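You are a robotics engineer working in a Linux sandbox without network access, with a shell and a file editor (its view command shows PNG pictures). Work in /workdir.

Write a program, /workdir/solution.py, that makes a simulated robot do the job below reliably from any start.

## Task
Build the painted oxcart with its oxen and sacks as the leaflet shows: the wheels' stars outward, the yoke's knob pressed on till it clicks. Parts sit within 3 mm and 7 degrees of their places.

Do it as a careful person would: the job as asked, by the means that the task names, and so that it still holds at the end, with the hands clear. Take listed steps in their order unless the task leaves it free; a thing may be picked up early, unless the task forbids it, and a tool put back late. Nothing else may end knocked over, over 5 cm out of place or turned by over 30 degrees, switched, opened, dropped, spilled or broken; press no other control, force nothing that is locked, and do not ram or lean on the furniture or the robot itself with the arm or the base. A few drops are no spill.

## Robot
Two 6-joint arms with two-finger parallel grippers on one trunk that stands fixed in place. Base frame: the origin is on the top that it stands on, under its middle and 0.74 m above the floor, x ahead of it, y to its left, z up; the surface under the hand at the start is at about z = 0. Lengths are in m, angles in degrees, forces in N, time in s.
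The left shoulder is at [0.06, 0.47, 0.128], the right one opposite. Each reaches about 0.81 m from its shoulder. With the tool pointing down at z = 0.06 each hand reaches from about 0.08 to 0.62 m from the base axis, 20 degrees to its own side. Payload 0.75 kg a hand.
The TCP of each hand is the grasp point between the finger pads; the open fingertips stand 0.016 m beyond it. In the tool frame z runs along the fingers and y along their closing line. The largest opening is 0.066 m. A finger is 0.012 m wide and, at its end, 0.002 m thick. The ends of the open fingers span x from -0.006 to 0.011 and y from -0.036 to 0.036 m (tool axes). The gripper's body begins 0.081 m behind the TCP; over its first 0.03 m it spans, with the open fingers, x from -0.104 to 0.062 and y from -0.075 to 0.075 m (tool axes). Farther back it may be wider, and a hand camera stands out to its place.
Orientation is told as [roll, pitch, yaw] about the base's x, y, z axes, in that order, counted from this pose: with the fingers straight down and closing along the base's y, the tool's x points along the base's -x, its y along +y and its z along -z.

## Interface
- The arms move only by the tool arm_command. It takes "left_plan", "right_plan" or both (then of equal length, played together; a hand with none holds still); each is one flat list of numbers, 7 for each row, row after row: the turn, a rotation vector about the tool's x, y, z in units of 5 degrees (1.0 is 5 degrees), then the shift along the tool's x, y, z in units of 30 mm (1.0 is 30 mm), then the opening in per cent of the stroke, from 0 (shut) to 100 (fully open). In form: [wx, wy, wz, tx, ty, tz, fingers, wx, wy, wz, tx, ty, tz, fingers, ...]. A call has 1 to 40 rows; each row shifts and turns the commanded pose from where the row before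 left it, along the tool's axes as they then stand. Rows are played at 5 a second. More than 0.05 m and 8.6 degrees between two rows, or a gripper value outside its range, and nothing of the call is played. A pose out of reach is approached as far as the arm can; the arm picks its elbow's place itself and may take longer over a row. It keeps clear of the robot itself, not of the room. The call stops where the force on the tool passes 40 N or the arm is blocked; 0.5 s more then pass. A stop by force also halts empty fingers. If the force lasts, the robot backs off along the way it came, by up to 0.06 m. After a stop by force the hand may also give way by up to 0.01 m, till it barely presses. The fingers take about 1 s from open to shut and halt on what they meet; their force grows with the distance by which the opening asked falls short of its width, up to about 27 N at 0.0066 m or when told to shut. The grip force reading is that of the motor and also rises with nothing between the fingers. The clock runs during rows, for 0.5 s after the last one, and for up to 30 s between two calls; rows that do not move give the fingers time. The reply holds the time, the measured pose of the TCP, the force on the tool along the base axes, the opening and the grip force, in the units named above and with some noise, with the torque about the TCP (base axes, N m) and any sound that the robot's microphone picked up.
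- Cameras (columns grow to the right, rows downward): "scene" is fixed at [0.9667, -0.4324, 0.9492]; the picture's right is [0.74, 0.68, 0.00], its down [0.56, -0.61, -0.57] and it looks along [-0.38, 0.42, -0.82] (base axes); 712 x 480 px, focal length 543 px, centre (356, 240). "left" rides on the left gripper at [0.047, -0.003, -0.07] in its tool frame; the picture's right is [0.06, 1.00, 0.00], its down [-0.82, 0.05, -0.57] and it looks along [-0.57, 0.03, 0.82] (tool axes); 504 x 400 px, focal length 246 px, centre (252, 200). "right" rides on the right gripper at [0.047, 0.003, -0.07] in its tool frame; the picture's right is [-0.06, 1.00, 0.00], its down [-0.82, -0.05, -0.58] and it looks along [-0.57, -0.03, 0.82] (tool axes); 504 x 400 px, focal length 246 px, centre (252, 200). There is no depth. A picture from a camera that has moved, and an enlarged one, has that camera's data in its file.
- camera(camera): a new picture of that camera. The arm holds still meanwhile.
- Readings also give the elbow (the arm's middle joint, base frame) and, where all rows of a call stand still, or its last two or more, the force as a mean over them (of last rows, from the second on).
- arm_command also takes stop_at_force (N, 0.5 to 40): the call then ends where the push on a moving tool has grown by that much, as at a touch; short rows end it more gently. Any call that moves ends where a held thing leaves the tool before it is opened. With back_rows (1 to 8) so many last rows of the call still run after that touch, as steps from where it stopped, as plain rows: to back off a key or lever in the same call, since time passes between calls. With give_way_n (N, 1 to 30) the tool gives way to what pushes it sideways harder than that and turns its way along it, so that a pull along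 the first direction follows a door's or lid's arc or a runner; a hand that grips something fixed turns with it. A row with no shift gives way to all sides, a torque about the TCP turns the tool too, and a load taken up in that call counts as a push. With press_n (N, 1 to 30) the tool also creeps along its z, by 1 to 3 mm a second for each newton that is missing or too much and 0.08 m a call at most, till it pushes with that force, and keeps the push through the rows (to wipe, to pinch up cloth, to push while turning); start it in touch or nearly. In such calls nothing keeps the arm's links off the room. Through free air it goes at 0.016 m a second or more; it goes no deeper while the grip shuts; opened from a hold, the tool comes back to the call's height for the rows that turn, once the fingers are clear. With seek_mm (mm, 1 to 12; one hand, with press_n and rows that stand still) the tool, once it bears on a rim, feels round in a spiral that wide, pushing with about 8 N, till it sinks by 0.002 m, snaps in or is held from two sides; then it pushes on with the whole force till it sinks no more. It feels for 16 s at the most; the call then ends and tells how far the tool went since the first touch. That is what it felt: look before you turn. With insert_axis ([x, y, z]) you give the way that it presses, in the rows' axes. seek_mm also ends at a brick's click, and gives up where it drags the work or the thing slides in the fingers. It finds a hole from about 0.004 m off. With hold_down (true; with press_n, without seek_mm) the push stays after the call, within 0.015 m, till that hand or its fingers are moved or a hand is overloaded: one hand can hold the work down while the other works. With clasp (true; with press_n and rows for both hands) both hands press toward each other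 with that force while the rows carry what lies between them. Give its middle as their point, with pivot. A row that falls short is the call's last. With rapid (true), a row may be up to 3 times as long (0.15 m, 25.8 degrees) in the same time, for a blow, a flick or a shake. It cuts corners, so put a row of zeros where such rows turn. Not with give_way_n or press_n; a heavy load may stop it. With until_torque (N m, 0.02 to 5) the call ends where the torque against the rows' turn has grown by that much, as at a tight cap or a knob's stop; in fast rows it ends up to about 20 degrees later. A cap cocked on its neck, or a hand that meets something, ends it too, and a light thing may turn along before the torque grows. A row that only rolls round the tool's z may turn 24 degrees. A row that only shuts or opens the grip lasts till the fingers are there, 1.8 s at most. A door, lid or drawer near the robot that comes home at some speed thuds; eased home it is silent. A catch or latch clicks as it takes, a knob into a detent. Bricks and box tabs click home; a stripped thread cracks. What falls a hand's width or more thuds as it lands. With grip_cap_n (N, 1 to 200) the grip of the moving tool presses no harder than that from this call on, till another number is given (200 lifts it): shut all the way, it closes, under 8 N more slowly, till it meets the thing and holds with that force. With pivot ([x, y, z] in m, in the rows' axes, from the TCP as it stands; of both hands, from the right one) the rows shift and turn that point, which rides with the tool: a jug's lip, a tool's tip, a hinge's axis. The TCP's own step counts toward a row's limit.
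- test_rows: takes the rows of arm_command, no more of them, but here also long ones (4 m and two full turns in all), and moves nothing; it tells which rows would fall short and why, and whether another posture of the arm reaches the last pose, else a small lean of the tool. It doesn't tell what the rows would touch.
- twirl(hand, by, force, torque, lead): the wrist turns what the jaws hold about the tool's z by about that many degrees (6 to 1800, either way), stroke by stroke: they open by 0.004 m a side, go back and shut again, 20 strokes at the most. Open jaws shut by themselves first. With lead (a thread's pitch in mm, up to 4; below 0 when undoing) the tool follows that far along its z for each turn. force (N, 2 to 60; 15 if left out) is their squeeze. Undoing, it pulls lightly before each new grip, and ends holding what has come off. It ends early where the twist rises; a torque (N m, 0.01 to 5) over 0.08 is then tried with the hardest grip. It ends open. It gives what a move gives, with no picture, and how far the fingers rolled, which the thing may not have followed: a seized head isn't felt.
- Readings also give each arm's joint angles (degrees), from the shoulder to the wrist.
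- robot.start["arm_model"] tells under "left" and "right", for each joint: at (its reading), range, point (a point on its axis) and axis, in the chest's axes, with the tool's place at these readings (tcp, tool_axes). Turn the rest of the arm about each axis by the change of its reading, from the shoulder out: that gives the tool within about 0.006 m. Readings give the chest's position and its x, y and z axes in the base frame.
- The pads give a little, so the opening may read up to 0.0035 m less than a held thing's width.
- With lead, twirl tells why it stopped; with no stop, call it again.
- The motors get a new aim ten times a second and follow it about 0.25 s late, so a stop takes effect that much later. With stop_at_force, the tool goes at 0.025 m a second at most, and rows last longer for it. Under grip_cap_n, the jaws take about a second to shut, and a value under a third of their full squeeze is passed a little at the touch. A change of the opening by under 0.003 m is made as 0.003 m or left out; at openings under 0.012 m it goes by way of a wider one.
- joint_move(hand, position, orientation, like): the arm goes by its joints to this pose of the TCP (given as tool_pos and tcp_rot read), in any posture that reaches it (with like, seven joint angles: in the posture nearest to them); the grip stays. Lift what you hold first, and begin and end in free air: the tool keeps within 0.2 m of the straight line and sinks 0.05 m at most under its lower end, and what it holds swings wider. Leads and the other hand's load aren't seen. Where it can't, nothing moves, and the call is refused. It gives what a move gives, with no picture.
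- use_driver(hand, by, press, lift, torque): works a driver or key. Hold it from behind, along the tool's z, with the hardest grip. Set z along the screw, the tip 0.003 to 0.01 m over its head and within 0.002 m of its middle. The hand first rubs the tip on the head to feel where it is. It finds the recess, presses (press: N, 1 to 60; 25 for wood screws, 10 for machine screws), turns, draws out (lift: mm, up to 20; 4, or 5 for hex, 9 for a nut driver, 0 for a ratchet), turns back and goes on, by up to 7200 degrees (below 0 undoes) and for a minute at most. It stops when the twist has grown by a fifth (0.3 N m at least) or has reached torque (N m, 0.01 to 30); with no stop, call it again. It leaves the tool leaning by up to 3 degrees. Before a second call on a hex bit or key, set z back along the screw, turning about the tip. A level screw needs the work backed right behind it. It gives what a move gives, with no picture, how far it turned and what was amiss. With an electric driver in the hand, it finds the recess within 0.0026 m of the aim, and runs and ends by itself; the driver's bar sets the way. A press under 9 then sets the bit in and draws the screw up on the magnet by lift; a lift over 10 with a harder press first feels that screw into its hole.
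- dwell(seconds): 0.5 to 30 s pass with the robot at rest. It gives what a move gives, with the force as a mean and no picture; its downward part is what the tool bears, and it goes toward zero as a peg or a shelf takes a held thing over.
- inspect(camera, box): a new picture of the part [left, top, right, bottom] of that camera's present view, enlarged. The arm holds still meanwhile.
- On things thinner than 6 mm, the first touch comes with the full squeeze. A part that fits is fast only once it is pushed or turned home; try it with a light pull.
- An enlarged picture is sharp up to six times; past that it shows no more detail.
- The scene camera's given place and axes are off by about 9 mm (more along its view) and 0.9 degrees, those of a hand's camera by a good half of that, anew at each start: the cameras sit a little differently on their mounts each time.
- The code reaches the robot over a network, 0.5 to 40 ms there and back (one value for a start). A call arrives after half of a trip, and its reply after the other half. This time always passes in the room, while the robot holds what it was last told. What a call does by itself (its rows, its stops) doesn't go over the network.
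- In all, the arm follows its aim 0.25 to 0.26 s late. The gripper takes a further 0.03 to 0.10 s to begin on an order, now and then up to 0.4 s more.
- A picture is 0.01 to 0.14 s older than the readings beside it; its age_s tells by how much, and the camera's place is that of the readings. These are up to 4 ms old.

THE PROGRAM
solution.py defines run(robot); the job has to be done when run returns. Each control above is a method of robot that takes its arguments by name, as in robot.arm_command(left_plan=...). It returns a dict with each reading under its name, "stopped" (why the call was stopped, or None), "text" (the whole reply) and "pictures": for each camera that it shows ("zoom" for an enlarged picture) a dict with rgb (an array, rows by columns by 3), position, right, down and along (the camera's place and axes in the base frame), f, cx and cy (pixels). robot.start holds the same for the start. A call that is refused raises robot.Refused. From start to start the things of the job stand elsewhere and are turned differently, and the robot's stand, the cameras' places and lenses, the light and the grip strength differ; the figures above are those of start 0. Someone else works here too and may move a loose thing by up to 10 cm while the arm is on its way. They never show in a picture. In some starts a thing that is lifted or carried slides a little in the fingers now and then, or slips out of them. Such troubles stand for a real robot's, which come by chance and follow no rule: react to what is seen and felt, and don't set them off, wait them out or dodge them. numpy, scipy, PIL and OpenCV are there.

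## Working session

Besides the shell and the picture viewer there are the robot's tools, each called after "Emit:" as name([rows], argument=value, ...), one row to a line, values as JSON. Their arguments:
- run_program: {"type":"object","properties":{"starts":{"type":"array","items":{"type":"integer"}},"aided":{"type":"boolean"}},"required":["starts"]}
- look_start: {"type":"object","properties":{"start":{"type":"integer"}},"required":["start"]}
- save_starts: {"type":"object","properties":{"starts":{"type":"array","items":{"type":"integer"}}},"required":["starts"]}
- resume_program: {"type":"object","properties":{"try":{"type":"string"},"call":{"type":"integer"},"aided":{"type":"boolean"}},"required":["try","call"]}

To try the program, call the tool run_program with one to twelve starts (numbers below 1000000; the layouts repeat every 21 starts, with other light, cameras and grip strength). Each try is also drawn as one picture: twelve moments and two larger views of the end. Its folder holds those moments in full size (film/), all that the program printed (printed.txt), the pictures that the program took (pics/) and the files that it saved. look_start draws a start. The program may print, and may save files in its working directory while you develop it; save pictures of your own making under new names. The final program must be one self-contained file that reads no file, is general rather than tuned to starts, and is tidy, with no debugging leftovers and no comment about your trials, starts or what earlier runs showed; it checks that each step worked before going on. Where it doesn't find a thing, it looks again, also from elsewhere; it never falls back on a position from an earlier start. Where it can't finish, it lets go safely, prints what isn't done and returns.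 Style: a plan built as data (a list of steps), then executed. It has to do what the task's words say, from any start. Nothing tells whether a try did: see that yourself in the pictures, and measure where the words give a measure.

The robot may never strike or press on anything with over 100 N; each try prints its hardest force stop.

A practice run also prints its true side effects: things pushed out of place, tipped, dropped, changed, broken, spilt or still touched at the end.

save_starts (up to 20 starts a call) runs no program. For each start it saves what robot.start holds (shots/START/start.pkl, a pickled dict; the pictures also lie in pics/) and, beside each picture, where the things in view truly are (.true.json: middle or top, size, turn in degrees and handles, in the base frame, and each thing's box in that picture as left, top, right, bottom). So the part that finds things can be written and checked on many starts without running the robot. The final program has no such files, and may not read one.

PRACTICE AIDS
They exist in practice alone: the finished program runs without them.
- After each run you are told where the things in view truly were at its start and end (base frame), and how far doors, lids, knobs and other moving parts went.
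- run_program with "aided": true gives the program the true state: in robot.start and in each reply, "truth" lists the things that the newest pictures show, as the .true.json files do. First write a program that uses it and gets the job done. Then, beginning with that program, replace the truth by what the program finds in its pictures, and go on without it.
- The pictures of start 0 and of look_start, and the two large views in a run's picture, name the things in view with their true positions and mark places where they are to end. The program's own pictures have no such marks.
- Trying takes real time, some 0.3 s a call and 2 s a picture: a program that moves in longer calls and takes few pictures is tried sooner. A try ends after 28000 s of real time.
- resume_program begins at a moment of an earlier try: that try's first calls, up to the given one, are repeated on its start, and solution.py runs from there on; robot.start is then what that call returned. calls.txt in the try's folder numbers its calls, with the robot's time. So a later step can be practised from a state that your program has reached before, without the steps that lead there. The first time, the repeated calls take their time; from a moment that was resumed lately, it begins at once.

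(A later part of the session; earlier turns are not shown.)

```bash
cd /workdir && cat src/c_parts.py | sed -n 1,200p
```

```text
# ---------------------------------------------------------------- the kit and the gripper (mm)

FELT_TOP, PLATE_TOP, DECK_TOP = 10, 16, 92
AXLE_X, AXLE_Z, POLE_PIN_X = -75, 68, 115


def bed_pieces():
    pieces = [
        ("plate", bevelled(box(-153.9, 153.9, -87.9, 87.9, 0, 15.7), 1)), ("plain", post(AXLE_X, 0, 12, 15, 60)),
        ("red", box(-143.8, -6.2, -51, 51, 78.2, DECK_TOP)), ("yellow", box(-6.2, 126.9, -6, 6, 78.3, 89.9)),
        ("blue", box(-83.9, -66.1, -54.4, 54.4, 60.1, 78.2)), ("brass", post(POLE_PIN_X, 0, 3, 89.9, 101.5)),
        ("brass", turned([(101, 2.4), (109.4, 2.4), (111, 1.5)], (POLE_PIN_X, 0, 0), sides=12)),
        ("wood", turned([(-88.8, 6), (88.8, 6)], (AXLE_X, 0, AXLE_Z), axis=1))]
    for s in BOTH:
        pieces += [("hole", post(AXLE_X + a * 58, s * 40, 5.1, DECK_TOP, DECK_TOP + 0.02)) for a in BOTH]
        pieces += [("hole", turned([(5, 2.2), (6.01, 2.2)], (AXLE_X, s * 80, AXLE_Z), sides=12))]
        pieces += [("plate", box(x0, x1, s * y0, s * y1, 15, 21.5)) for x0, x1, y0, y1 in (
            (23.5, 116.5, 20.6, 24.3), (23.5, 116.5, 55.7, 59.4), (23.5, 27.5, 20.6, 59.4), (112.5, 116.5, 20.6, 59.4))]
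    return pieces


def tray_pieces(inward):
    pieces = [("felt", box(-69.0, 239.5, -104.6, 174.4, 0, FELT_TOP)), ("wood", box(-34.8, 34.8, -9.8, 9.8, 10, 22)),
              ("wood", box(-49.8, -30.2, 75.2, 124.8, 10, 22)), ("wood", box(-29.3, 29.3, -80.5, -59.5, 10, 31.0)),
              ("plain", box(-42, 42, -74, -66, 10, 18)), ("wood", turned([(10, 8.9), (27, 8.9)], (105, -70, 0)))]
    pieces += [("wood", turned([(10, 13.4), (24.5, 13.4)], (105, y, 0))) for y in (-10, 50)]
    return [(paint, points * [1, inward, 1]) for paint, points in pieces]


def racked_parts(inward):
    """The parts that a tray holds in its racks, with their places on it."""
    return [("side", flat_pose(0, 0, 0.01)), ("gate", flat_pose(-0.04, 0.1 * inward, 0.01, np.pi / 2)),
            ("wheel", pose((0, -0.0695 * inward, 0.061), tool_rotation(EZ, -inward * EY))),
            ("stake", flat_pose(0.105, -0.01 * inward, 0.024)), ("stake", flat_pose(0.105, 0.05 * inward, 0.024))]


def ox_pieces(hide):
    trunk = [(18.6, 65.0), (6.7, 73.5), (-56.35, 65.0), (-59.65, 48.55), (-52.35, 33.2), (-7, 28.9), (18.6, 34.15)]
    pieces = [(hide, sawn(trunk, 13.5)), (hide, sawn([(39.2, 66.3), (18.6, 65.0), (18.6, 36), (39.2, 49.55)], 8.5)),
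              (hide, sawn([(39.2, 68.55), (39.2, 48), (56.3, 40), (62.85, 46), (50.95, 68.55)], 9.9)),
              ("green", box(-57.7, 24.95, -14.3, 14.3, 0, 5.85))]
    for s in BOTH:
        pieces += [(hide, box(x - 4.7, x + 4.7, s * 4.6, s * 12.2, 5.85, 34)) for x in (10.75, -47.1)]
        pieces += [("horn", np.vstack([box(44, 50, s * 9, s * 10, 62, 68), box(45, 49, s * 18, s * 20, 67, 71),
                                       box(47, 49, s * 22, s * 23, 80, 81)]))]
    return pieces


def yoke_pieces():
    cuts = [(0, 0), (20.45, 0.15), (32.95, 5), (47.2, 5), (60.05, -0.15), (67, 2.1)]
    pieces = [("yellow" if i == 2 else "blue", sawn([(s * x, z + h) for x, z in cuts[i:i + 2] for h in (0, 11.85)], 6.5))
              for i in range(5) for s in BOTH]
    return pieces + [("blue", turned([(0, 9.45), (11.85, 9.45)])), ("hole", post(0, 0, 3.0, -0.02, 12.2))]


def panel_pieces(paint, half, inner, crest):
    """A painted border round a patterned field, under a curved crest."""
    outer = crest[0][0]
    return [("pattern", box(-inner, inner, -half, half, 5, 35.3)), (paint, box(-inner, inner, -half, half, 0, 5)),
            (paint, sawn(mirrored([(outer, 35.3), *crest]), half)),
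            *((paint, box(s * inner, s * outer, -half, half, 0, 35.3)) for s in BOTH)]


def finger_pieces(side):
    def slab(rows):
        return np.array([(x, side * y, z) for x, z, back in rows for y in (0.108 * (16 - z) - 0.1, back)])

    blade = [(-0.6, 16, 0.6), (9.4, 16, 0.6), (-18.7, -31.6, 21.7), (18.9, -31.6, 21.7),
             (-25.7, -50, 26.2), (22.6, -50, 26.2)]
    knuckle = [(16.7, -33.4, 22.2), (24.9, -40.4, 23.9), (27.4, -44.8, 24.9), (27.4, -49.8, 26.2),
               (22.9, -55.7, 26), (15, -55, 26)]
    return [("finger", slab(blade)), ("finger", slab(knuckle)), ("robot", box(-19, 19, side * 7, side * 25, -72, -50))]


PIECES = {
    "bed": bed_pieces(), "right tray": tray_pieces(1), "left tray": tray_pieces(-1),
    "leaflet": [("page", sawn([(0, 7), (-150, 266), (-153, 265), (-3, 6)], 210.5)),
                ("plain", sawn([(-250, 0), (-153, 260), (-4, 0)], 209))],
    "wheel": [("black", turned([(-3.95, 50.9), (3.95, 50.9)], sides=64)),
              ("red", turned([(-3.97, 50), (-3.95, 50)], sides=64)),
              ("star", turned([(3.95, 50), (3.97, 50)], sides=64)),
              ("blue", turned([(3.95, 10.35), (12.8, 10.35)])), ("hole", turned([(-4, 6.25), (12.82, 6.25)]))],
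    "linchpin": [("yellow", turned([(15, 6.17), (25.9, 6.17), (27.1, 4.7), (28.4, 2.9), (29.5, 0.5)])),
                 ("brass", turned([(0, 1.97), (15, 1.97)], sides=12))],
    "stake": [("green", post(0, 0, 4.05, 0, 51.75)), ("green", post(0, 0, 4.95, -11.45, 0))] + [
        ("green", np.vstack([box(2.8, 8.0, 2.8, 8.0, 0, 44.55), box(4.95, 8.0, 4.95, 8.0, 0, 49.75)]) * [a, b, 1])
        for a in BOTH for b in BOTH],
    "side": panel_pieces("red", 2.4, 45.4, [(52.85, 40.05), (49, 42.6), (27, 45.7), (0, 46.65)]),
    "gate": panel_pieces("blue", 2.4, 28.3, [(35.1, 44.0), (30, 51), (17, 57.95), (0, 60.55)]),
    "sack": [("tan", turned([(0, 17.9), (6, 23), (20, 23.85), (32, 23.85), (44, 20.65), (54, 8.65)])),
             ("tan", turned([(54, 6), (67.65, 12.5)], sides=12)),
             ("crimson", turned([(54.7, 8.75), (58.6, 8.75)], sides=12)),
             ("green", turned([(15.95, 23.85), (19.6, 23.85)])), ("green", turned([(23.7, 23.85), (27.4, 23.85)]))],
    "white ox": ox_pieces("white"), "black ox": ox_pieces("black"), "yoke": yoke_pieces(),
    "knob": [("crimson", turned([(0, 7.7), (9.45, 7.7)])),
             ("crimson", turned([(9.45, 7.4), (15.0, 7.4), (16.5, 0.25)])),
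             ("hole", turned([(-0.02, 3), (0, 3)], sides=12))],
    "finger 1": finger_pieces(1), "finger -1": finger_pieces(-1),
    "palm": [("robot", box(-24, 24, -75, 75, -100, -70)), ("robot", box(-32, 32, -30, 30, -210, -95)),
             ("robot", box(-104, -30, -25, 25, -145, -88))],
    "lens": [("robot", sawn([(39, -72), (51, -60), (63, -72), (65, -86), (20, -83), (20, -74)], 11))],
    "work space": [("plain", box(-165, 165, -135, 135, 0, 200))],
    "link": [("robot", box(-35, 335, -30, 30, -30, 30))]}
PIECES.update({f"full {hand} tray": tray_pieces(-side) + [
    (paint, carry(place, points * MM) / MM) for kind, place in racked_parts(-side) for paint, points in PIECES[kind]]
    for hand, side in SIDE.items()})
SHAPES = {name: Shape(pieces) for name, pieces in PIECES.items()}

# A hold is a point to pinch, the line that the jaws close along, the width there, a cost, and the
# angles by which the tapering fingers may lean on the part.
Hold = namedtuple("Hold", "point closing width cost leans", defaults=((0, -5, 5),))
# A kind has a telling paint, a symmetry about its z (0: round), the sides it may rest on, and holds.
Kind = namedtuple("Kind", "paint fold rests holds", defaults=((),))
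UPRIGHT = (0, 0, -1)
OXEN = ("white ox", "black ox")
OX_RESTS = (UPRIGHT, (0, 1, -0.1), (0, -1, -0.1))
OX_HOLDS = (Hold((7, 0, 58), EY, 27, 0.5), Hold((-15, 0, 56), EY, 27, 0), Hold((-36, 0, 54), EY, 27, 1),
            Hold((-15, 7, 50), EZ, 41, 1), Hold((-15, -7, 50), EZ, 41, 1))
KINDS = {
    "bed": Kind("red", 1, (UPRIGHT,)), "leaflet": Kind("page", 1, (UPRIGHT,)),
    **{name: Kind("felt", 1, (UPRIGHT,)) for name in SHAPES if name.endswith("tray")},
    "wheel": Kind("black", 0, (UPRIGHT, (0.22, 0, 0.98), (1, 0, 0)),
                  (Hold((34, 0, 0), EZ, 8, 0), Hold((0, 0, 10), EX, 21, 4, (0,)))),
    "linchpin": Kind("yellow", 0, (UPRIGHT, (1, 0, -0.12)),
                     (Hold((0, 0, 21.5), EX, 12, 0, (0,)), Hold((0, 2, 21.5), EX, 12, 2, (0,)))),
    "stake": Kind("green", 4, (UPRIGHT, (1, 0, 0)),
                  (Hold((0, 0, 25), EX, 16, 0), Hold((0, 0, 39), EX, 16, 0.3), Hold((0, 0, 6), EX, 16, 2, (0,)))),
    "side": Kind("red", 2, (UPRIGHT, (0, 1, 0)),
                 (Hold((0, 0, 33), EY, 4.6, 0), Hold((28, 0, 33), EY, 4.6, 2), Hold((0, 2.2, 23.4), EZ, 47, 2, (0,)))),
    "gate": Kind("blue", 2, (UPRIGHT, (0, 1, 0)),
                 (Hold((0, 0, 42), EY, 4.6, 0), Hold((0, 0, 52), EY, 4.6, 0.7), Hold((20, 0, 46), EY, 4.6, 2),
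                  Hold((24, 0, 12), EY, 4.6, 2, (0,)), Hold((0, 2.2, 30.2), EZ, 60, 2, (0,)))),
    "sack": Kind("tan", 0, (UPRIGHT, (1, 0, 0)), (Hold((0, 0, 59), EX, 22, 0, (0,)), Hold((0, 0, 28), EX, 47, 0, (0,)))),
    "white ox": Kind("white", 1, OX_RESTS, OX_HOLDS), "black ox": Kind("black", 1, OX_RESTS, OX_HOLDS),
    "yoke": Kind("blue", 2, (UPRIGHT, (0, 1, 0), (0, 0, 1)),
                 (*(Hold((0, 0, 7.5), rot(EZ * turn * DEG) @ EY, 19, abs(turn) / 40) for turn in (0, -20, 20)),
                  Hold((22, 0, 8), EY, 13, 2), Hold((40, 0, 11), EY, 13, 3), Hold((40, 0, 11), EZ, 12, 3))),
    "knob": Kind("crimson", 0, (UPRIGHT, (1, 0, 0), (0, 0, 1)),
                 (Hold((0, 0, 8.5), EX, 15.3, 0, (0,)), Hold((0, 2.5, 8.5), EX, 15.3, 2.5, (0,))))}


def nearest_twin(kind, place, like):
    """Of the poses that look the same as place, the one that is turned most like the other."""
    m, fold = place[:3, :3].T @ like[:3, :3], KINDS[kind].fold
    turn = np.arctan2(m[1, 0] - m[0, 1], m[0, 0] + m[1, 1])
    return place @ flat_pose(0, 0, 0, turn - wrap(turn * fold) / fold if fold else turn)


def mismatch(kind, a, b):
    """Distance and angle between two poses of a kind of thing."""
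    middle = pose(SHAPES[kind].middle)
    return gap_between(nearest_twin(kind, a, b) @ middle, b @ middle)


# ---------------------------------------------------------------- the plan

# Each step sets a kind of part at a place on the bed. The part goes in along way; it meets its seat
# depth mm before it is home, and comes straight from lead mm before that.
Step = namedtuple("Step", "name kind place way depth lead")


def standing(name, kind, x, y, z, yaw, depth, lead):
    return Step(name, kind, flat_pose(x * MM, y * MM, z * MM, yaw * DEG), -EZ, depth * MM, lead * MM)


PLAN = [
    *(Step(f"{side} wheel", "wheel", pose(np.array([AXLE_X, s * 59.2, AXLE_Z + 0.8]) * MM, tool_rotation(EZ, s * EY)),
           -s * EY, 33.6 * MM, 14 * MM) for side, s in SIDE.items()),
    *(standing(f"{side} linchpin", "linchpin", AXLE_X, s * 80, 59, 0, 15, 16) for side, s in SIDE.items()),
    *(standing(f"{end} {side} stake", "stake", AXLE_X + e * 58, s * 40, DECK_TOP, 0, 12, 16)
      for end, e in (("front", 1), ("rear", -1)) for side, s in SIDE.items()),
    *(standing(f"{side} side", "side", AXLE_X, s * 40, DECK_TOP, 0, 53, 16) for side, s in SIDE.items()),
    standing("front gate", "gate", AXLE_X + 58, 0, DECK_TOP, 90, 53, 16),
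    standing("rear gate", "gate", AXLE_X - 58, 0, DECK_TOP, 90, 53, 16),
    standing("front sack", "sack", AXLE_X + 27, 0, DECK_TOP, 0, 0, 75),
    standing("rear sack", "sack", AXLE_X - 27, 0, DECK_TOP, 0, 0, 75),
    standing("white ox", "white ox", 86.6, -40, PLATE_TOP, 0, 6, 25),
    standing("black ox", "black ox", 86.6, 40, PLATE_TOP, 0, 6, 25),
    standing("yoke", "yoke", POLE_PIN_X, 0, 90, 90, 21, 16),
    standing("knob", "knob", POLE_PIN_X, 0, 102, 0, 9, 16)]
```

```bash
cd /workdir && cat src/i_move.py
```

```text
# ---------------------------------------------------------------- choosing the next move

# A move takes a part in one stance and gives it up in another: where a step says, or to the move of the other hand.
Move = namedtuple("Move", "cost arm part grip width pick put step receiver", defaults=(None,) * 8)
Push = namedtuple("Push", "cost arm body stance point by", defaults=(None,) * 5)
DETOUR, HANDOVER = 3.0, 6.0
FIRM_RESTS = {"linchpin": (1,), "stake": (1,), "side": (1,), "gate": (1,), "knob": (0, 1)}
# What can be slid with the shut fingertips: the middle and the radius of its footing, and the points (mm)
# to push it at, each with the way to push and the ways that the fingers should point.
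Slide = namedtuple("Slide", "middle radius touches")
Touch = namedtuple("Touch", "point way pointing", defaults=([-EZ],))
SLIDES = {
    "leaflet": Slide(-0.08 * EX, 0.2, [
        *(Touch((-14, y, 28), -EX) for y in range(-180, 181, 45)),
        *(Touch((x, s * 212, -30 - 1.7 * x), unit([ahead, -s, 0]), [-1.1 * EX, -0.62 * s * EY])
          for x in (-65, -90, -105) for s in BOTH for ahead in (0, 0.25))]),
    "bed": Slide(-0.015 * EX, 0.128, [
        *(Touch((x, s * 88, 10), -s * EY) for x in (-142, -75, -15, 60, 140) for s in BOTH),
        *(Touch((AXLE_X + e * 6, s * 72, AXLE_Z - 11), -e * EX) for e in BOTH for s in BOTH),
        *(Touch((-6, s * 30, 78), -EX) for s in BOTH), Touch((POLE_PIN_X - 5, 0, 94), EX)]),
    **{hand + " tray": Slide(np.array([0.085, -0.035 * s, 0]), 0.12, [Touch((105, -y * s, 19), s * EY) for y in (3.4, 63.4)])
       for hand, s in SIDE.items()}}


def cheapest(moves):
    return min([Move(np.inf), *moves], key=lambda move: move.cost)


def slid(body, point, by):
    """Where a body ends when a fingertip carries this point of it along."""
    slide, place = SLIDES[body.kind], body.pose
    for _ in range(5):
        middle, lever = carry(place, slide.middle), place[:3, :3] @ (point - slide.middle) * [1, 1, 0]
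        turn = np.cross(lever, by / 5) / (slide.radius ** 2 + lever @ lever)
        place = pose(middle + by / 5 - np.cross(turn, lever), rot(turn)) @ pose(-middle) @ place
    return place


def few_best(found, count):
    return sorted(found, key=lambda number: found[number].cost)[:count]


def few_of_each_hold(found, tools):
    holds = defaultdict(list)
    for number in few_best(found, None):
        holds[tuple(carry(tools[number], PINCH).round(4))].append(number)
    return [number for numbers in holds.values() for number in numbers[:16:4]]


def well_apart(a, b):
    """Whether two hands could work at these tool poses without meeting."""
    gaps = norm(carry_all(a, PINCH - np.outer((0, 0.09, 0.2), EZ)) - carry_all(b, PINCH - np.outer((0, 0.09, 0.2), EZ)))
    return (gaps > (0.018, 0.115, 0.22)).all(-1)


class Planner:
    """Works out which arm takes which part by which grip, and how to change grip where no one grip will do."""

    def __init__(self, shop):
        self.shop, self.arms = shop, list(shop.arms.values())
        # Tool poses that the present step has been tried from; others come to be preferred.
        self.tried = []

    def lead_of(self, step):
        return self.shop.bed.pose[:3, :3] @ step.way * -(step.depth + step.lead)

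    def staleness(self, tool):
        return 3 * sum(np.exp(-np.sum(((tool - other)[:3] / [0.8, 0.8, 0.8, 0.03]) ** 2)) for other in self.tried)

    def options(self, part, grips, places, gaps, lead, askew=()):
        """For each arm, its stances for the part at these places, with one of these gaps between part and open jaws."""
        (tools, widths, costs), others = grips, self.shop.around(part)
        bodies, found = others + [Body(part.kind, places[0])], {arm: {} for arm in self.arms}
        slack = 2.5 * MM * any(arm.held is part and len(tools) == 1 for arm in self.arms)
        for arm, gap in itertools.product(self.arms, gaps):
            openings = np.minimum(widths + 2 * gap, STROKE)
            reachable = stances(arm, places, tools, openings, lead, bodies, askew, slack)
            if not reachable:
                continue
            numbers, standing_at = list(reachable), np.array([stance.tool for stance in reachable.values()])
            shut = [room_for(shift_all(standing_at, lead * share), widths[numbers], others, 2) for share in np.linspace(0, 1, 5)]
            half_shut = room_for(standing_at, (widths + openings)[numbers] / 2, others, 2)
            for (n, stance), room in zip(reachable.items(), np.min([*shut, half_shut], 0)):
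                if room + slack > -1.5 * MM:
                    cost = stance.cost + costs[n] + self.staleness(stance.tool) + (max(3 * MM - room, 0) / (2 * MM)) ** 2
                    found[arm][n] = cheapest([stance._replace(cost=cost), found[arm].get(n, Move(np.inf))])
        return found

    def picks(self, part, place):
        gap, askew = PICK_GAP, [(turn, 0) for turn in (-10, 10, -20, 20) if part.kind in OXEN]
        if part.kind == "wheel" and place[2, 2] < -0.7:
            gap, askew = 1.5 * PICK_GAP, [(0, s * lean) for s in BOTH for lean in (15, 22, 30)]
        if part.kind in OXEN and place[2, 2] > 0.9:
            return self.options(part, grips_for(part.kind), landings(part.kind, place), [2 * PICK_GAP], LIFT * EZ, askew)
        return self.options(part, grips_for(part.kind), twins(part.kind, place), [gap], LIFT * EZ, askew)

    def puts(self, part, grips, step):
        places = landings(part.kind, self.shop.bed.pose @ step.place)
        gaps = RELEASE_GAP * np.array([1] if part.kind not in OXEN else [1, 2, 3.3] if step.depth else [3.3])
        return self.options(part, grips, places, gaps, self.lead_of(step))

    def beginnings(self, part):
        """The grips that a part can be taken by, with their stances; of a held part, the one that it is in."""
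        for arm in self.arms:
            if arm.held is part:
                grips = inv(part.local)[None], np.array([arm.width + MM]), np.zeros(1)
                return grips, {arm: {0: Stance(0, None, 0, None)}}
        return grips_for(part.kind), self.picks(part, part.pose)

    @staticmethod
    def paired(part, grips, picks, puts, step):
        return cheapest(Move(picks[arm][n].cost + puts[arm][n].cost - grips[2][n], arm, part, grips[0][n], grips[1][n],
                             picks[arm][n], puts[arm][n], step) for arm in picks for n in picks[arm].keys() & puts[arm].keys())

    def free_places(self, part, keep_clear):
        """Poses in which the part would rest firmly, well away from everything else."""
        spots = np.array(list(itertools.product(np.arange(0.3, 0.6, 0.03), np.arange(-0.45, 0.5, 0.025), [0.03])))
        others, places = self.shop.around(part) + keep_clear, []
        for rest, turn in rest_rotations(part.kind, 20):
            if rest not in FIRM_RESTS.get(part.kind, (0,)):
                continue
            bottom = (part.shape.points @ turn[2]).min()
            foot = np.unique((part.shape.skin(6 * MM) @ turn.T / 0.01 * [1, 1, 0]).round(), axis=0)
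            foot = np.unique((foot[:, None] + box(-1, 1, -1, 1, 0, 0)).reshape(-1, 3), axis=0) * 0.01 + spots[:, None]
            levels = floor_height(foot, self.shop.floors)
            foot[..., 2] = levels + 3 * MM
            room = clearance(np.array([foot + EZ * z for z in (0, 0.02, 0.045, 0.07)]), others, 2 * MM).min((0, 2))
            places += [pose((*spot[:2], level.max() - bottom), turn)
                       for spot, level, free in zip(spots, levels, room) if free > MM and np.ptp(level) < MM]
        return np.array(places).reshape(-1, 4, 4)

    def by_way_of_table(self, part, grips, picks, puts=None):
        """The move to a free place from which the part can be taken on to one of the puts, or just out of the way."""
        bed = self.shop.bed.pose
        places = self.free_places(part, [] if puts else [Body("work space", bed)])
        turns, drop = twins(part.kind, pose(), 12), (2.5 if part.carrier else 1) * MM * (part.shape.radius < 0.04)

        def least(tools, options):
            return np.min([np.full(len(places), np.inf)] + [
                strain(arm, places[:, None] @ (turns @ tools[n])).min(1) + found[n].cost
                for arm, found in options.items() for n in few_best(found, 30)], 0)

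        middles, crowding = carry_all(places, part.shape.middle[None])[:, 0], np.zeros(len(places))
        for other in self.shop.loose_parts() if not puts else []:
            crowding += 3 * np.exp(-(norm(middles - other.middle) / (0.05 + part.shape.radius)) ** 4)
        bounds = crowding + least(grips[0], picks) + (least(grips_for(part.kind)[0], puts) if puts else 0)
        best = Move(np.inf)
        for k in np.argsort(bounds)[:150:3]:
            if bounds[k] + 1 >= best.cost:
                break
            stop = Step("a free place", part.kind, inv(bed) @ shifted(places[k], EZ * drop), -EZ, 0, 25 * MM)
            move = self.paired(part, grips, picks, self.puts(part, grips, stop), stop)
            if move.arm and puts:
                onward = self.paired(part, grips_for(part.kind), self.picks(part, places[k]), puts, None)
                move = move._replace(cost=move.cost + onward.cost)
            best = cheapest([best, move._replace(cost=move.cost + crowding[k])])
        return best._replace(cost=best.cost + DETOUR)

    def by_way_of_other_hand(self, part, grips, picks, puts):
        """The move that passes the part to the other hand, which sets it in or passes it back in a better grip."""
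        (tools, widths, costs), turns = grips_for(part.kind), twins(part.kind, pose(), 8)
        attitudes = Rotation.random(600, random_state=len(self.tried)).as_matrix()
        meetings = np.array([pose((0.44, 0, 0.28), attitude) for attitude in attitudes])
        aloft, moves = pose(EZ), []
        for giver in [arm for arm in picks if picks[arm]]:
            taker, onward = self.shop.other(giver), np.full(len(tools), np.inf)
            for n in few_best(puts[giver], 20):
                beside = well_apart(turns[:, None] @ tools[n], tools).any(0) & (widths == widths[n])
                onward[beside] = np.minimum(onward, puts[giver][n].cost + costs + HANDOVER + 2)[beside]
            for n, stance in puts[taker].items():
                onward[n] = min(onward[n], stance.cost)
            numbers = np.repeat(np.flatnonzero(np.isfinite(onward)), len(turns))
            seconds = np.tile(turns, (len(numbers) // len(turns), 1, 1)) @ tools[numbers]
            openings = np.minimum(widths[numbers] + 2 * PICK_GAP, STROKE)
            for n in few_of_each_hold(picks[giver], grips[0]):
                grip, width = grips[0][n], grips[1][n]
                opening = min(width + 2 * RELEASE_GAP, STROKE)
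                hand = [Body(kind, aloft @ grip @ pose(EY * side * opening / 2)) for kind, side in GRIPPER]
                rows = np.flatnonzero(well_apart(grip, seconds))
                rows = rows[np.argsort(onward[numbers[rows]], kind="stable")[:1200]]
                room = np.min([room_for(aloft @ seconds[rows] @ pose(-EZ * back), openings[rows], hand, 3)
                               for back in (0, 0.025, 0.07)], 0)
                rows, room = rows[room > 3 * MM][:300], room[room > 3 * MM][:300]
                if not len(rows):
                    continue
                totals = (strain(giver, meetings @ grip)[:, None] + strain(taker, meetings[:, None] @ seconds[rows])
                          + onward[numbers[rows]] + (np.maximum(10 * MM - room, 0) / (4 * MM)) ** 2)
                for m in np.argsort(totals.min(1))[:30]:
                    k = rows[totals[m].argmin()]
                    both = meetings[m] @ np.array([grip, seconds[k]])
                    if room_for(both, STROKE, self.shop.around(part), 4, 0.04).min() > 0.025:
                        give, take = (Stance(0, tool, wide, -1.7 * tool[:3, 2]) for tool, wide in zip(both, (opening, openings[k])))
                        moves.append(Move(picks[giver][n].cost + totals[m].min() + HANDOVER, giver, part, grip, width,
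                                          picks[giver][n], give, None, Move(0, taker, part, seconds[k], widths[numbers[k]], take)))
                        break
        return cheapest(moves)

    def in_the_way(self, step):
        """The part that is in a hand, or else those that lie where the step's part has to pass."""
        goal, lead = self.shop.bed.pose @ step.place, self.lead_of(step)
        sweep = [Body(step.kind, shifted(goal, lead * share + EZ)) for share in np.linspace(0, 1, 6)]
        return [arm.held for arm in self.arms if arm.held] or [
            part for part in self.shop.loose_parts()
            if clearance(carry(part.pose, part.shape.skin(5 * MM)) + EZ, sweep, 6 * MM).min() < 5 * MM]

    def clear_lane(self):
        """The move that takes away a part lying close beside the bed, so that the bed can slide."""
        bed = self.shop.bed
        return cheapest(self.set_aside(part) for part in self.shop.loose_parts()
                        if bed.shape.clearance(carry(inv(bed.pose) @ part.pose, part.shape.points), 0.03).min() < 0.025)

    def nearer_arm(self, part):
        return min(self.arms, key=lambda arm: norm(arm.shoulder - part.middle))

    def parts_for(self, steps):
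        """The parts to choose from for the first step, so that the later ones are left parts on their side."""
        parts = [part for part in self.shop.loose_parts() if part.kind == steps[0].kind]
        goals = [(self.shop.bed.pose @ step.place)[:3, 3] for step in steps if step.kind == steps[0].kind]
        order = min(itertools.permutations(parts), key=lambda order: sum(
            norm(goal - self.nearer_arm(part).shoulder) ** 8 for goal, part in zip(goals, order)))
        return self.in_the_way(steps[0])[:1] or [part for part in parts if self.nearer_arm(part) is self.nearer_arm(order[0])]

    def set_aside(self, part, resting=None):
        """The move toward laying the part down in a free place, which the resting arm is not to do."""
        grips, picks = self.beginnings(part)
        move = self.by_way_of_table(part, grips, {arm: picks[arm] for arm in picks if arm is not resting})
        if move.arm:
            return move
        places = self.free_places(part, [Body("work space", self.shop.bed.pose)])
        puts = self.options(part, grips_for(part.kind), places[::1 + len(places) // 30], [RELEASE_GAP], LIFT * EZ)
        return self.by_way_of_other_hand(part, grips, picks, {**puts, resting: {}})

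    def next_move(self, step, parts):
        if parts[0].kind != step.kind:
            return self.set_aside(parts[0])
        choices = [(part, *self.beginnings(part)) for part in parts]
        neighbours = [part for part in self.shop.loose_parts() if part not in parts]
        if neighbours and not any(any(picks.values()) for _, _, picks in choices):
            return self.set_aside(min(neighbours, key=lambda part: norm(part.middle - parts[0].middle) - part.shape.radius))
        best = cheapest(self.paired(part, grips, picks, self.puts(part, grips, step), step) for part, grips, picks in choices)
        for detour, price in ((self.by_way_of_table, DETOUR), (self.by_way_of_other_hand, HANDOVER)):
            for part, grips, picks in choices:
                if best.cost > price + 3:
                    best = cheapest([best, detour(part, grips, picks, self.puts(part, grips_for(part.kind), step))])
        if not best.arm:
            best = self.set_aside(parts[0], self.shop.other(self.easiest_put(step, parts[0]).arm))
        return best if best.arm else self.set_aside(parts[0])

    def easiest_put(self, step, part):
        """The easiest way to set the part in from above, whatever its grip."""
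        puts, goal = self.puts(part, grips_for(part.kind), step), Body(part.kind, step.place, self.shop.bed)
        nearest = self.nearer_arm(goal)
        out_of_reach = Move(20 + 100 * max(norm(goal.middle - nearest.shoulder) - 0.6, 0), nearest)
        return cheapest([out_of_reach] + [Move(max(2, stance.cost) + HANDOVER * (arm is not self.nearer_arm(part)), arm)
                                          for arm in puts for stance in puts[arm].values() if stance.tool[2, 2] < -0.33])

    def next_press(self, part):
        """The move that lays a flat of the fingers on top of the part, as level as the arm allows."""
        above = carry(part.pose, EZ * (part.shape.points[:, 2].max() + 3 * MM))
        ways = list(itertools.product(FLATS, (0, -5, 5, -10, 10), range(0, 360, 5)))
        tools = np.array([pose(above, rot(EZ * heading * DEG) @ rot(EY * slope * DEG) @ DOWN) @ inv(flat)
                          for (flat, _), slope, heading in ways])
        openings = np.array([opening for (_, opening), _, _ in ways])
        return cheapest(Move(stance.cost + (ways[n][1] / 7) ** 2 + self.staleness(stance.tool), arm, part, ways[n][0][0], pick=stance)
                        for arm in self.arms
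                        for n, stance in stances(arm, pose()[None], tools, openings, LIFT * EZ, self.shop.around(part)).items())

    def next_push(self, body, trouble):
        """The push that lessens trouble() the most, if one is worth it."""
        things, now, best = self.shop.things, body.pose, Push(trouble() - 1)
        standing_by = [other for other in things if body not in other.chain()]
        hull = np.vstack([carry(inv(now) @ other.pose, other.shape.skin(0.012)) for other in self.shop.around(*standing_by)])
        hull[:, 2] = np.maximum(hull[:, 2], 8 * MM)

        def squeeze(place):
            """Grows as the body comes near other things; it may brush the leaflet."""
            room = np.array([other.shape.clearance(carry(inv(other.pose) @ place, hull), 0.012).min() for other in standing_by])
            return np.sum(((0.012 - room) / [0.011 if other is self.shop.leaflet else 0.005 for other in standing_by]) ** 4)

        at_first = squeeze(now)
        for point, way, pointing in SLIDES[body.kind].touches:
            point, way = np.array(point) * MM, now[:3, :3] @ way
            tools = inv(now) @ pointing_at(carry(now, point) - way * 0.013, TIP, (0, 90, 180, 270))
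            tools = tools[(tools[:, :3, 2] @ np.transpose(pointing) > 0.25).all(1)]
            found = {arm: list(stances(arm, now[None], tools, np.zeros(len(tools)), way * 0.02, things).values()) for arm in self.arms}
            for distance in (0.012, 0.025, 0.033, 0.04, 0.05, 0.06, 0.075, 0.09):
                after = slid(body, point, way * distance)
                tighter = max(squeeze(after) - at_first, 0)
                if tighter > 4 or gap_between(now, after)[1] > 14 * DEG:
                    break
                body.pose = after
                cost = trouble() + 15 * distance + tighter
                for arm in [arm for arm in found if found[arm] and cost < best.cost]:
                    ends = np.array([shifted(stance.tool, way * distance) for stance in found[arm]])
                    costs = cost + 0.2 * (strain(arm, ends) + [stance.cost for stance in found[arm]])
                    costs[(room_for(ends, 0, things, 2) < MM) | ~links_clear(arm, ends, things)] = np.inf
                    best = cheapest([best, Push(costs.min(), arm, body, found[arm][costs.argmin()], point, way * distance)])
                body.pose = now
        return best if best.arm else None
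```

```bash
cd /workdir && cat src/g_plan.py
```

```text
# ---------------------------------------------------------------- planning grips and ways

PICK_GAP, RELEASE_GAP, STAND_OFF, LIFT = 7 * MM, 4 * MM, 45 * MM, 35 * MM
LONGEST_SPAN, BASE_RADIUS = 0.596, 0.135
PALM_ENDS = np.array([[0, -75, -88], [0, 75, -88], [-104, 0, -115], [60, 0, -80]]) * MM
SIGHT = unit([-0.45, 0, 0.9])
# Ways to raise the arm for a journey: degrees at the shoulder, and at the elbow to draw the hand in as well.
RAISES = ((0, 0), (3, 0), (8, 8), (7, 0), (18, 16), (15, 0), (25, 0), (38, 0))

# A stance is where a tool stands, how wide its jaws are open and the way that it can come and leave by.
Stance = namedtuple("Stance", "cost tool opening way_out")


@lru_cache(maxsize=None)
def gripper_cloud():
    """Points on the gripper, closer together near the tips; how each moves with the jaws; the margin it needs."""
    rows = []
    for kind, side in GRIPPER:
        points = SHAPES[kind].skin(2 * MM if side else 6 * MM)
        away = points - PINCH - 25 * MM * EZ
        cells = (8 * np.c_[unit(away), np.log(norm(away))]).round()
        points = points[np.unique(cells, axis=0, return_index=True)[1]]
        rows.append(np.c_[points, np.full(len(points), side / 2)])
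    rows = np.random.default_rng(0).permutation(np.vstack(rows))
    return rows[:, :3], np.outer(rows[:, 3], EY), 0.04 * norm(rows[:, :3] - PINCH)


def carry_all(poses, points):
    return points @ np.swapaxes(poses[..., :3, :3], -1, -2) + poses[..., None, :3, 3]


def shift_all(poses, by):
    poses = poses.copy()
    poses[..., :3, 3] += by
    return poses


def room_for(tools, openings, bodies, every=1, far=0.016):
    """How far the gripper stays clear of everything at each of these poses."""
    points, slides, margins = (v[::every] for v in gripper_cloud())
    points = carry_all(tools, points + np.multiply.outer(openings, slides))
    return (clearance(points, bodies, far) - margins).min(-1)


def links_clear(arm, tools, bodies):
    """Whether upper arm and forearm keep off everything with the tool at each of these poses."""
    q, shoulder = arm.joints(tools)[0] + arm.offsets[:6], arm.shoulder + arm.offsets[9:12]
    pitch = q[:, 1] + UPPER_BEND
    elbow = shoulder + UPPER_ARM * np.c_[np.sin(pitch) * np.cos(q[:, 0]), np.sin(pitch) * np.sin(q[:, 0]), np.cos(pitch)]
    points = np.r_[np.linspace(shoulder, elbow, 9)[3:], np.linspace(elbow, tools[:, :3, 3] - WRIST * tools[:, :3, 2], 9)]
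    return clearance(points, bodies, 0.05).min(0) > 0.04


def strain(arm, tools, slack=0.0):
    """How awkward each tool pose is for the arm; endless where it is out of reach."""
    q, span = arm.joints(tools)
    cost = ((np.maximum(span - 0.53, 0) / 0.035) ** 3 + (np.maximum(35 * DEG - q[..., 4], 0) / 0.2) ** 2
            + 0.25 * q[..., 3] ** 2 + 0.08 * q[..., 5] ** 2 + 0.8 * (1 + tools[..., 2, 2])
            + (np.maximum(tools[..., 2, :3] @ SIGHT + 0.3, 0) / 0.35) ** 2)
    clear_of_base = norm((carry_all(tools, PALM_ENDS) - arm.shoulder)[..., :2]).min(-1) > BASE_RADIUS
    return np.where(clear_of_base & (span < LONGEST_SPAN + slack) & ((q > JOINT_LOW) & (q < JOINT_HIGH)).all(-1), cost, np.inf)


@lru_cache(maxsize=None)
def grips_for(kind):
    """All ways to pinch a kind of part: tool poses in the part's frame, widths and costs."""
    grips = []
    for hold in KINDS[kind].holds:
        for flip, angle, lean in itertools.product(BOTH, range(0, 360, 10), hold.leans):
            approach = rot(hold.closing * angle * DEG)[abs(hold.closing).argmin()]
            turn = tool_rotation(flip * hold.closing, approach) @ rot(EX * lean * DEG)
            grips.append((pose(np.array(hold.point) * MM - turn @ PINCH, turn), hold.width * MM, hold.cost + abs(lean) / 8))
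    tools, widths, costs = map(np.array, zip(*grips))
    points, slides, _ = gripper_cloud()
    points = carry_all(tools, points + np.multiply.outer(widths, slides))
    fits = SHAPES[kind].clearance(points.reshape(-1, 3), MM).reshape(len(tools), -1).min(1) > -2.5 * MM
    return tools[fits], widths[fits], costs[fits]


def twins(kind, place, count=36):
    """Poses that look the same as the given one; of a round thing, this many."""
    count = KINDS[kind].fold or count
    return place @ np.array([flat_pose(0, 0, 0, 2 * np.pi * k / count) for k in range(count)])


def landings(kind, place):
    """The poses in which a part may be let go at a place: an ox set on an edge of its base rocks upright."""
    if kind not in OXEN:
        return twins(kind, place)
    tips = [(pose(EY * -np.sign(angle) * 14 * MM), rot(EX * angle * DEG)) for angle in (0, -5, 5, -9, 9)]
    return place @ np.array([edge @ pose(rotation=turn) @ inv(edge) for edge, turn in tips])


def stances(arm, places, grips, openings, lead, bodies, askew=(), slack=0.0):
    """The best stance for each grip on a part at any of these places, as {number of the grip: stance}.

    The part is to be moved by lead from there. Where the shutting jaws can turn the part straight, they may
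    stand askew: by pairs of a turn about the vertical and a lean (degrees). The margins are cut by slack.
    """
    exact, tools, costs = places[None] @ grips[:, None] @ pose(PINCH), [], []
    for turn, lean in ((0, 0), *askew):
        tool = exact.copy()
        tool[..., :3, :3] = rot(EZ * turn * DEG) @ exact[..., :3, :3] @ rot(EX * lean * DEG)
        tools.append(tool @ pose(-PINCH))
        costs.append(0.7 * strain(arm, tools[-1], slack) + 0.3 * strain(arm, shift_all(tools[-1], lead), slack)
                     + (turn ** 2 + lean ** 2) / 250)
    tipping = 40 * (1 - places[:, :3, 2] @ places[0, :3, 2])
    tools, costs = np.concatenate(tools, 1), np.concatenate(costs + tipping, 1)
    usable = np.isfinite(costs)
    usable[usable] = links_clear(arm, tools[usable], bodies)
    numbers, tools, costs = np.nonzero(usable)[0], tools[usable], costs[usable]
    for every in (40, 8, 1):
        room = room_for(tools, openings[numbers], bodies, every)
        numbers, tools, costs, room = (v[room + slack > 0.5 * MM] for v in (numbers, tools, costs, room))
    costs = costs + (np.maximum(5 * MM - room, 0) / (3 * MM)) ** 2
    order = np.lexsort((costs, numbers))
    order = order[np.arange(len(order)) - np.searchsorted(numbers[order], numbers[order]) < 2]
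    numbers, tools, costs, room = (v[order] for v in (numbers, tools, costs, room))
    found = {}
    for upward in (0.5, 0, 1):
        ways = unit(upward * EZ - (1 - upward) * tools[:, :3, 2])
        passing = np.array([shift_all(tools, ways * STAND_OFF * part) for part in (0.2, 0.45, 0.7, 1)])
        left = room_for(passing, openings[numbers], bodies, 3).min(0)
        narrowing = np.maximum(np.minimum(room, 5 * MM) - left, 0)
        totals = costs + 0.1 * strain(arm, passing[-1], slack) + (narrowing / (2 * MM)) ** 2
        for number, total, tool, way, spare in zip(numbers, totals, tools, ways, left):
            if spare + slack > 0.5 * MM and total < (found[number].cost - 0.1 if number in found else np.inf):
                found[number] = Stance(total, tool, openings[number], way)
    return found


def joint_line(a, b):
    count = 1 + int(norm((b - a) / [3.2, 3.2, 4.5, 7, 6, 7]) / DEG)
    return np.linspace(a, b, count + 1)[1:]


def route(arm, goal, bodies):
    """Joint angles that lead to the goal's: clear of the things on the way, but with a load low near the table's edge."""
    load = carry(arm.held.local, arm.held.shape.skin(8 * MM)) if arm.held else PINCH[None]
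    width = arm.width if arm.held else arm.opening

    def room_along(tools):
        return np.minimum(room_for(tools, width, bodies, 4, 0.035), clearance(carry_all(tools, load), bodies, 0.03).min(1))

    best, least = (np.inf, None), min(0, room_along(arm.tool.pose[None])[0] - MM)
    for raises in sorted(itertools.product(RAISES, repeat=2), key=lambda pair: pair[0][0] + pair[1][0]):
        cost = (raises[0][0] + raises[1][0]) / 30
        if cost >= best[0]:
            break
        high = [q + np.array([0, -min(lift * DEG, max(q[1] - JOINT_LOW[1], 0)), fold * DEG, 0, 0, 0])
                for q, (lift, fold) in zip((arm.q, goal), raises)]
        corners = [arm.q, *high, goal]
        path = np.vstack([joint_line(a, b) for a, b in zip(corners, corners[1:]) if (a != b).any()] or [goal])
        tools = np.array([arm.tool_at(q) for q in np.vstack([path, (path[1:] + path[:-1]) / 2])])
        room = room_along(tools)
        cost += np.sum((np.maximum(0.025 - room, 0) / 0.015) ** 4)
        if arm.held:
            cost += np.clip((tools[:, 0, 3] - 0.5) / 0.15, 0, 1) ** 2 @ tools[:, 2, 3]
        if cost < best[0] and room.min() > least and links_clear(arm, tools[len(path):], bodies)[2:-2].all():
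            best = cost, path
    if best[1] is None:
        raise Trouble(f"the {arm.hand} arm has no clear way")
    return best[1]


def pointing_at(point, ahead, rolls):
    """Tool poses from all sides above that bring a point of the tool's frame to the given one."""
    turns = [rot(EZ * heading * DEG) @ rot(-EY * tilt * DEG) @ DOWN @ rot(EZ * roll * DEG)
             for heading, tilt, roll in itertools.product(range(0, 360, 20), range(5, 70, 12), rolls)]
    return np.array([pose(point - turn @ ahead, turn) for turn in turns])


def viewpoints(arm, point, distance, bodies):
    """Tool poses from which the hand's camera has a clear view of the point, the easiest first."""
    tools = pointing_at(point, SIGHT * distance + arm.eye.local[:3, 3], (0, 180))
    costs = strain(arm, tools) + 3 * (1 + tools[:, 2, :3] @ SIGHT)
    tools = tools[np.argsort(costs)[:np.isfinite(costs).sum()]]
    tools = tools[links_clear(arm, tools, bodies)]
    lines = point - np.multiply.outer(np.linspace(0.03, distance, 20), tools[:, :3, :3] @ SIGHT)
    return tools[(room_for(tools, STROKE, bodies, 4, 0.045) > 0.03) & (clearance(lines, bodies, MM).min(0) > 0)]
```

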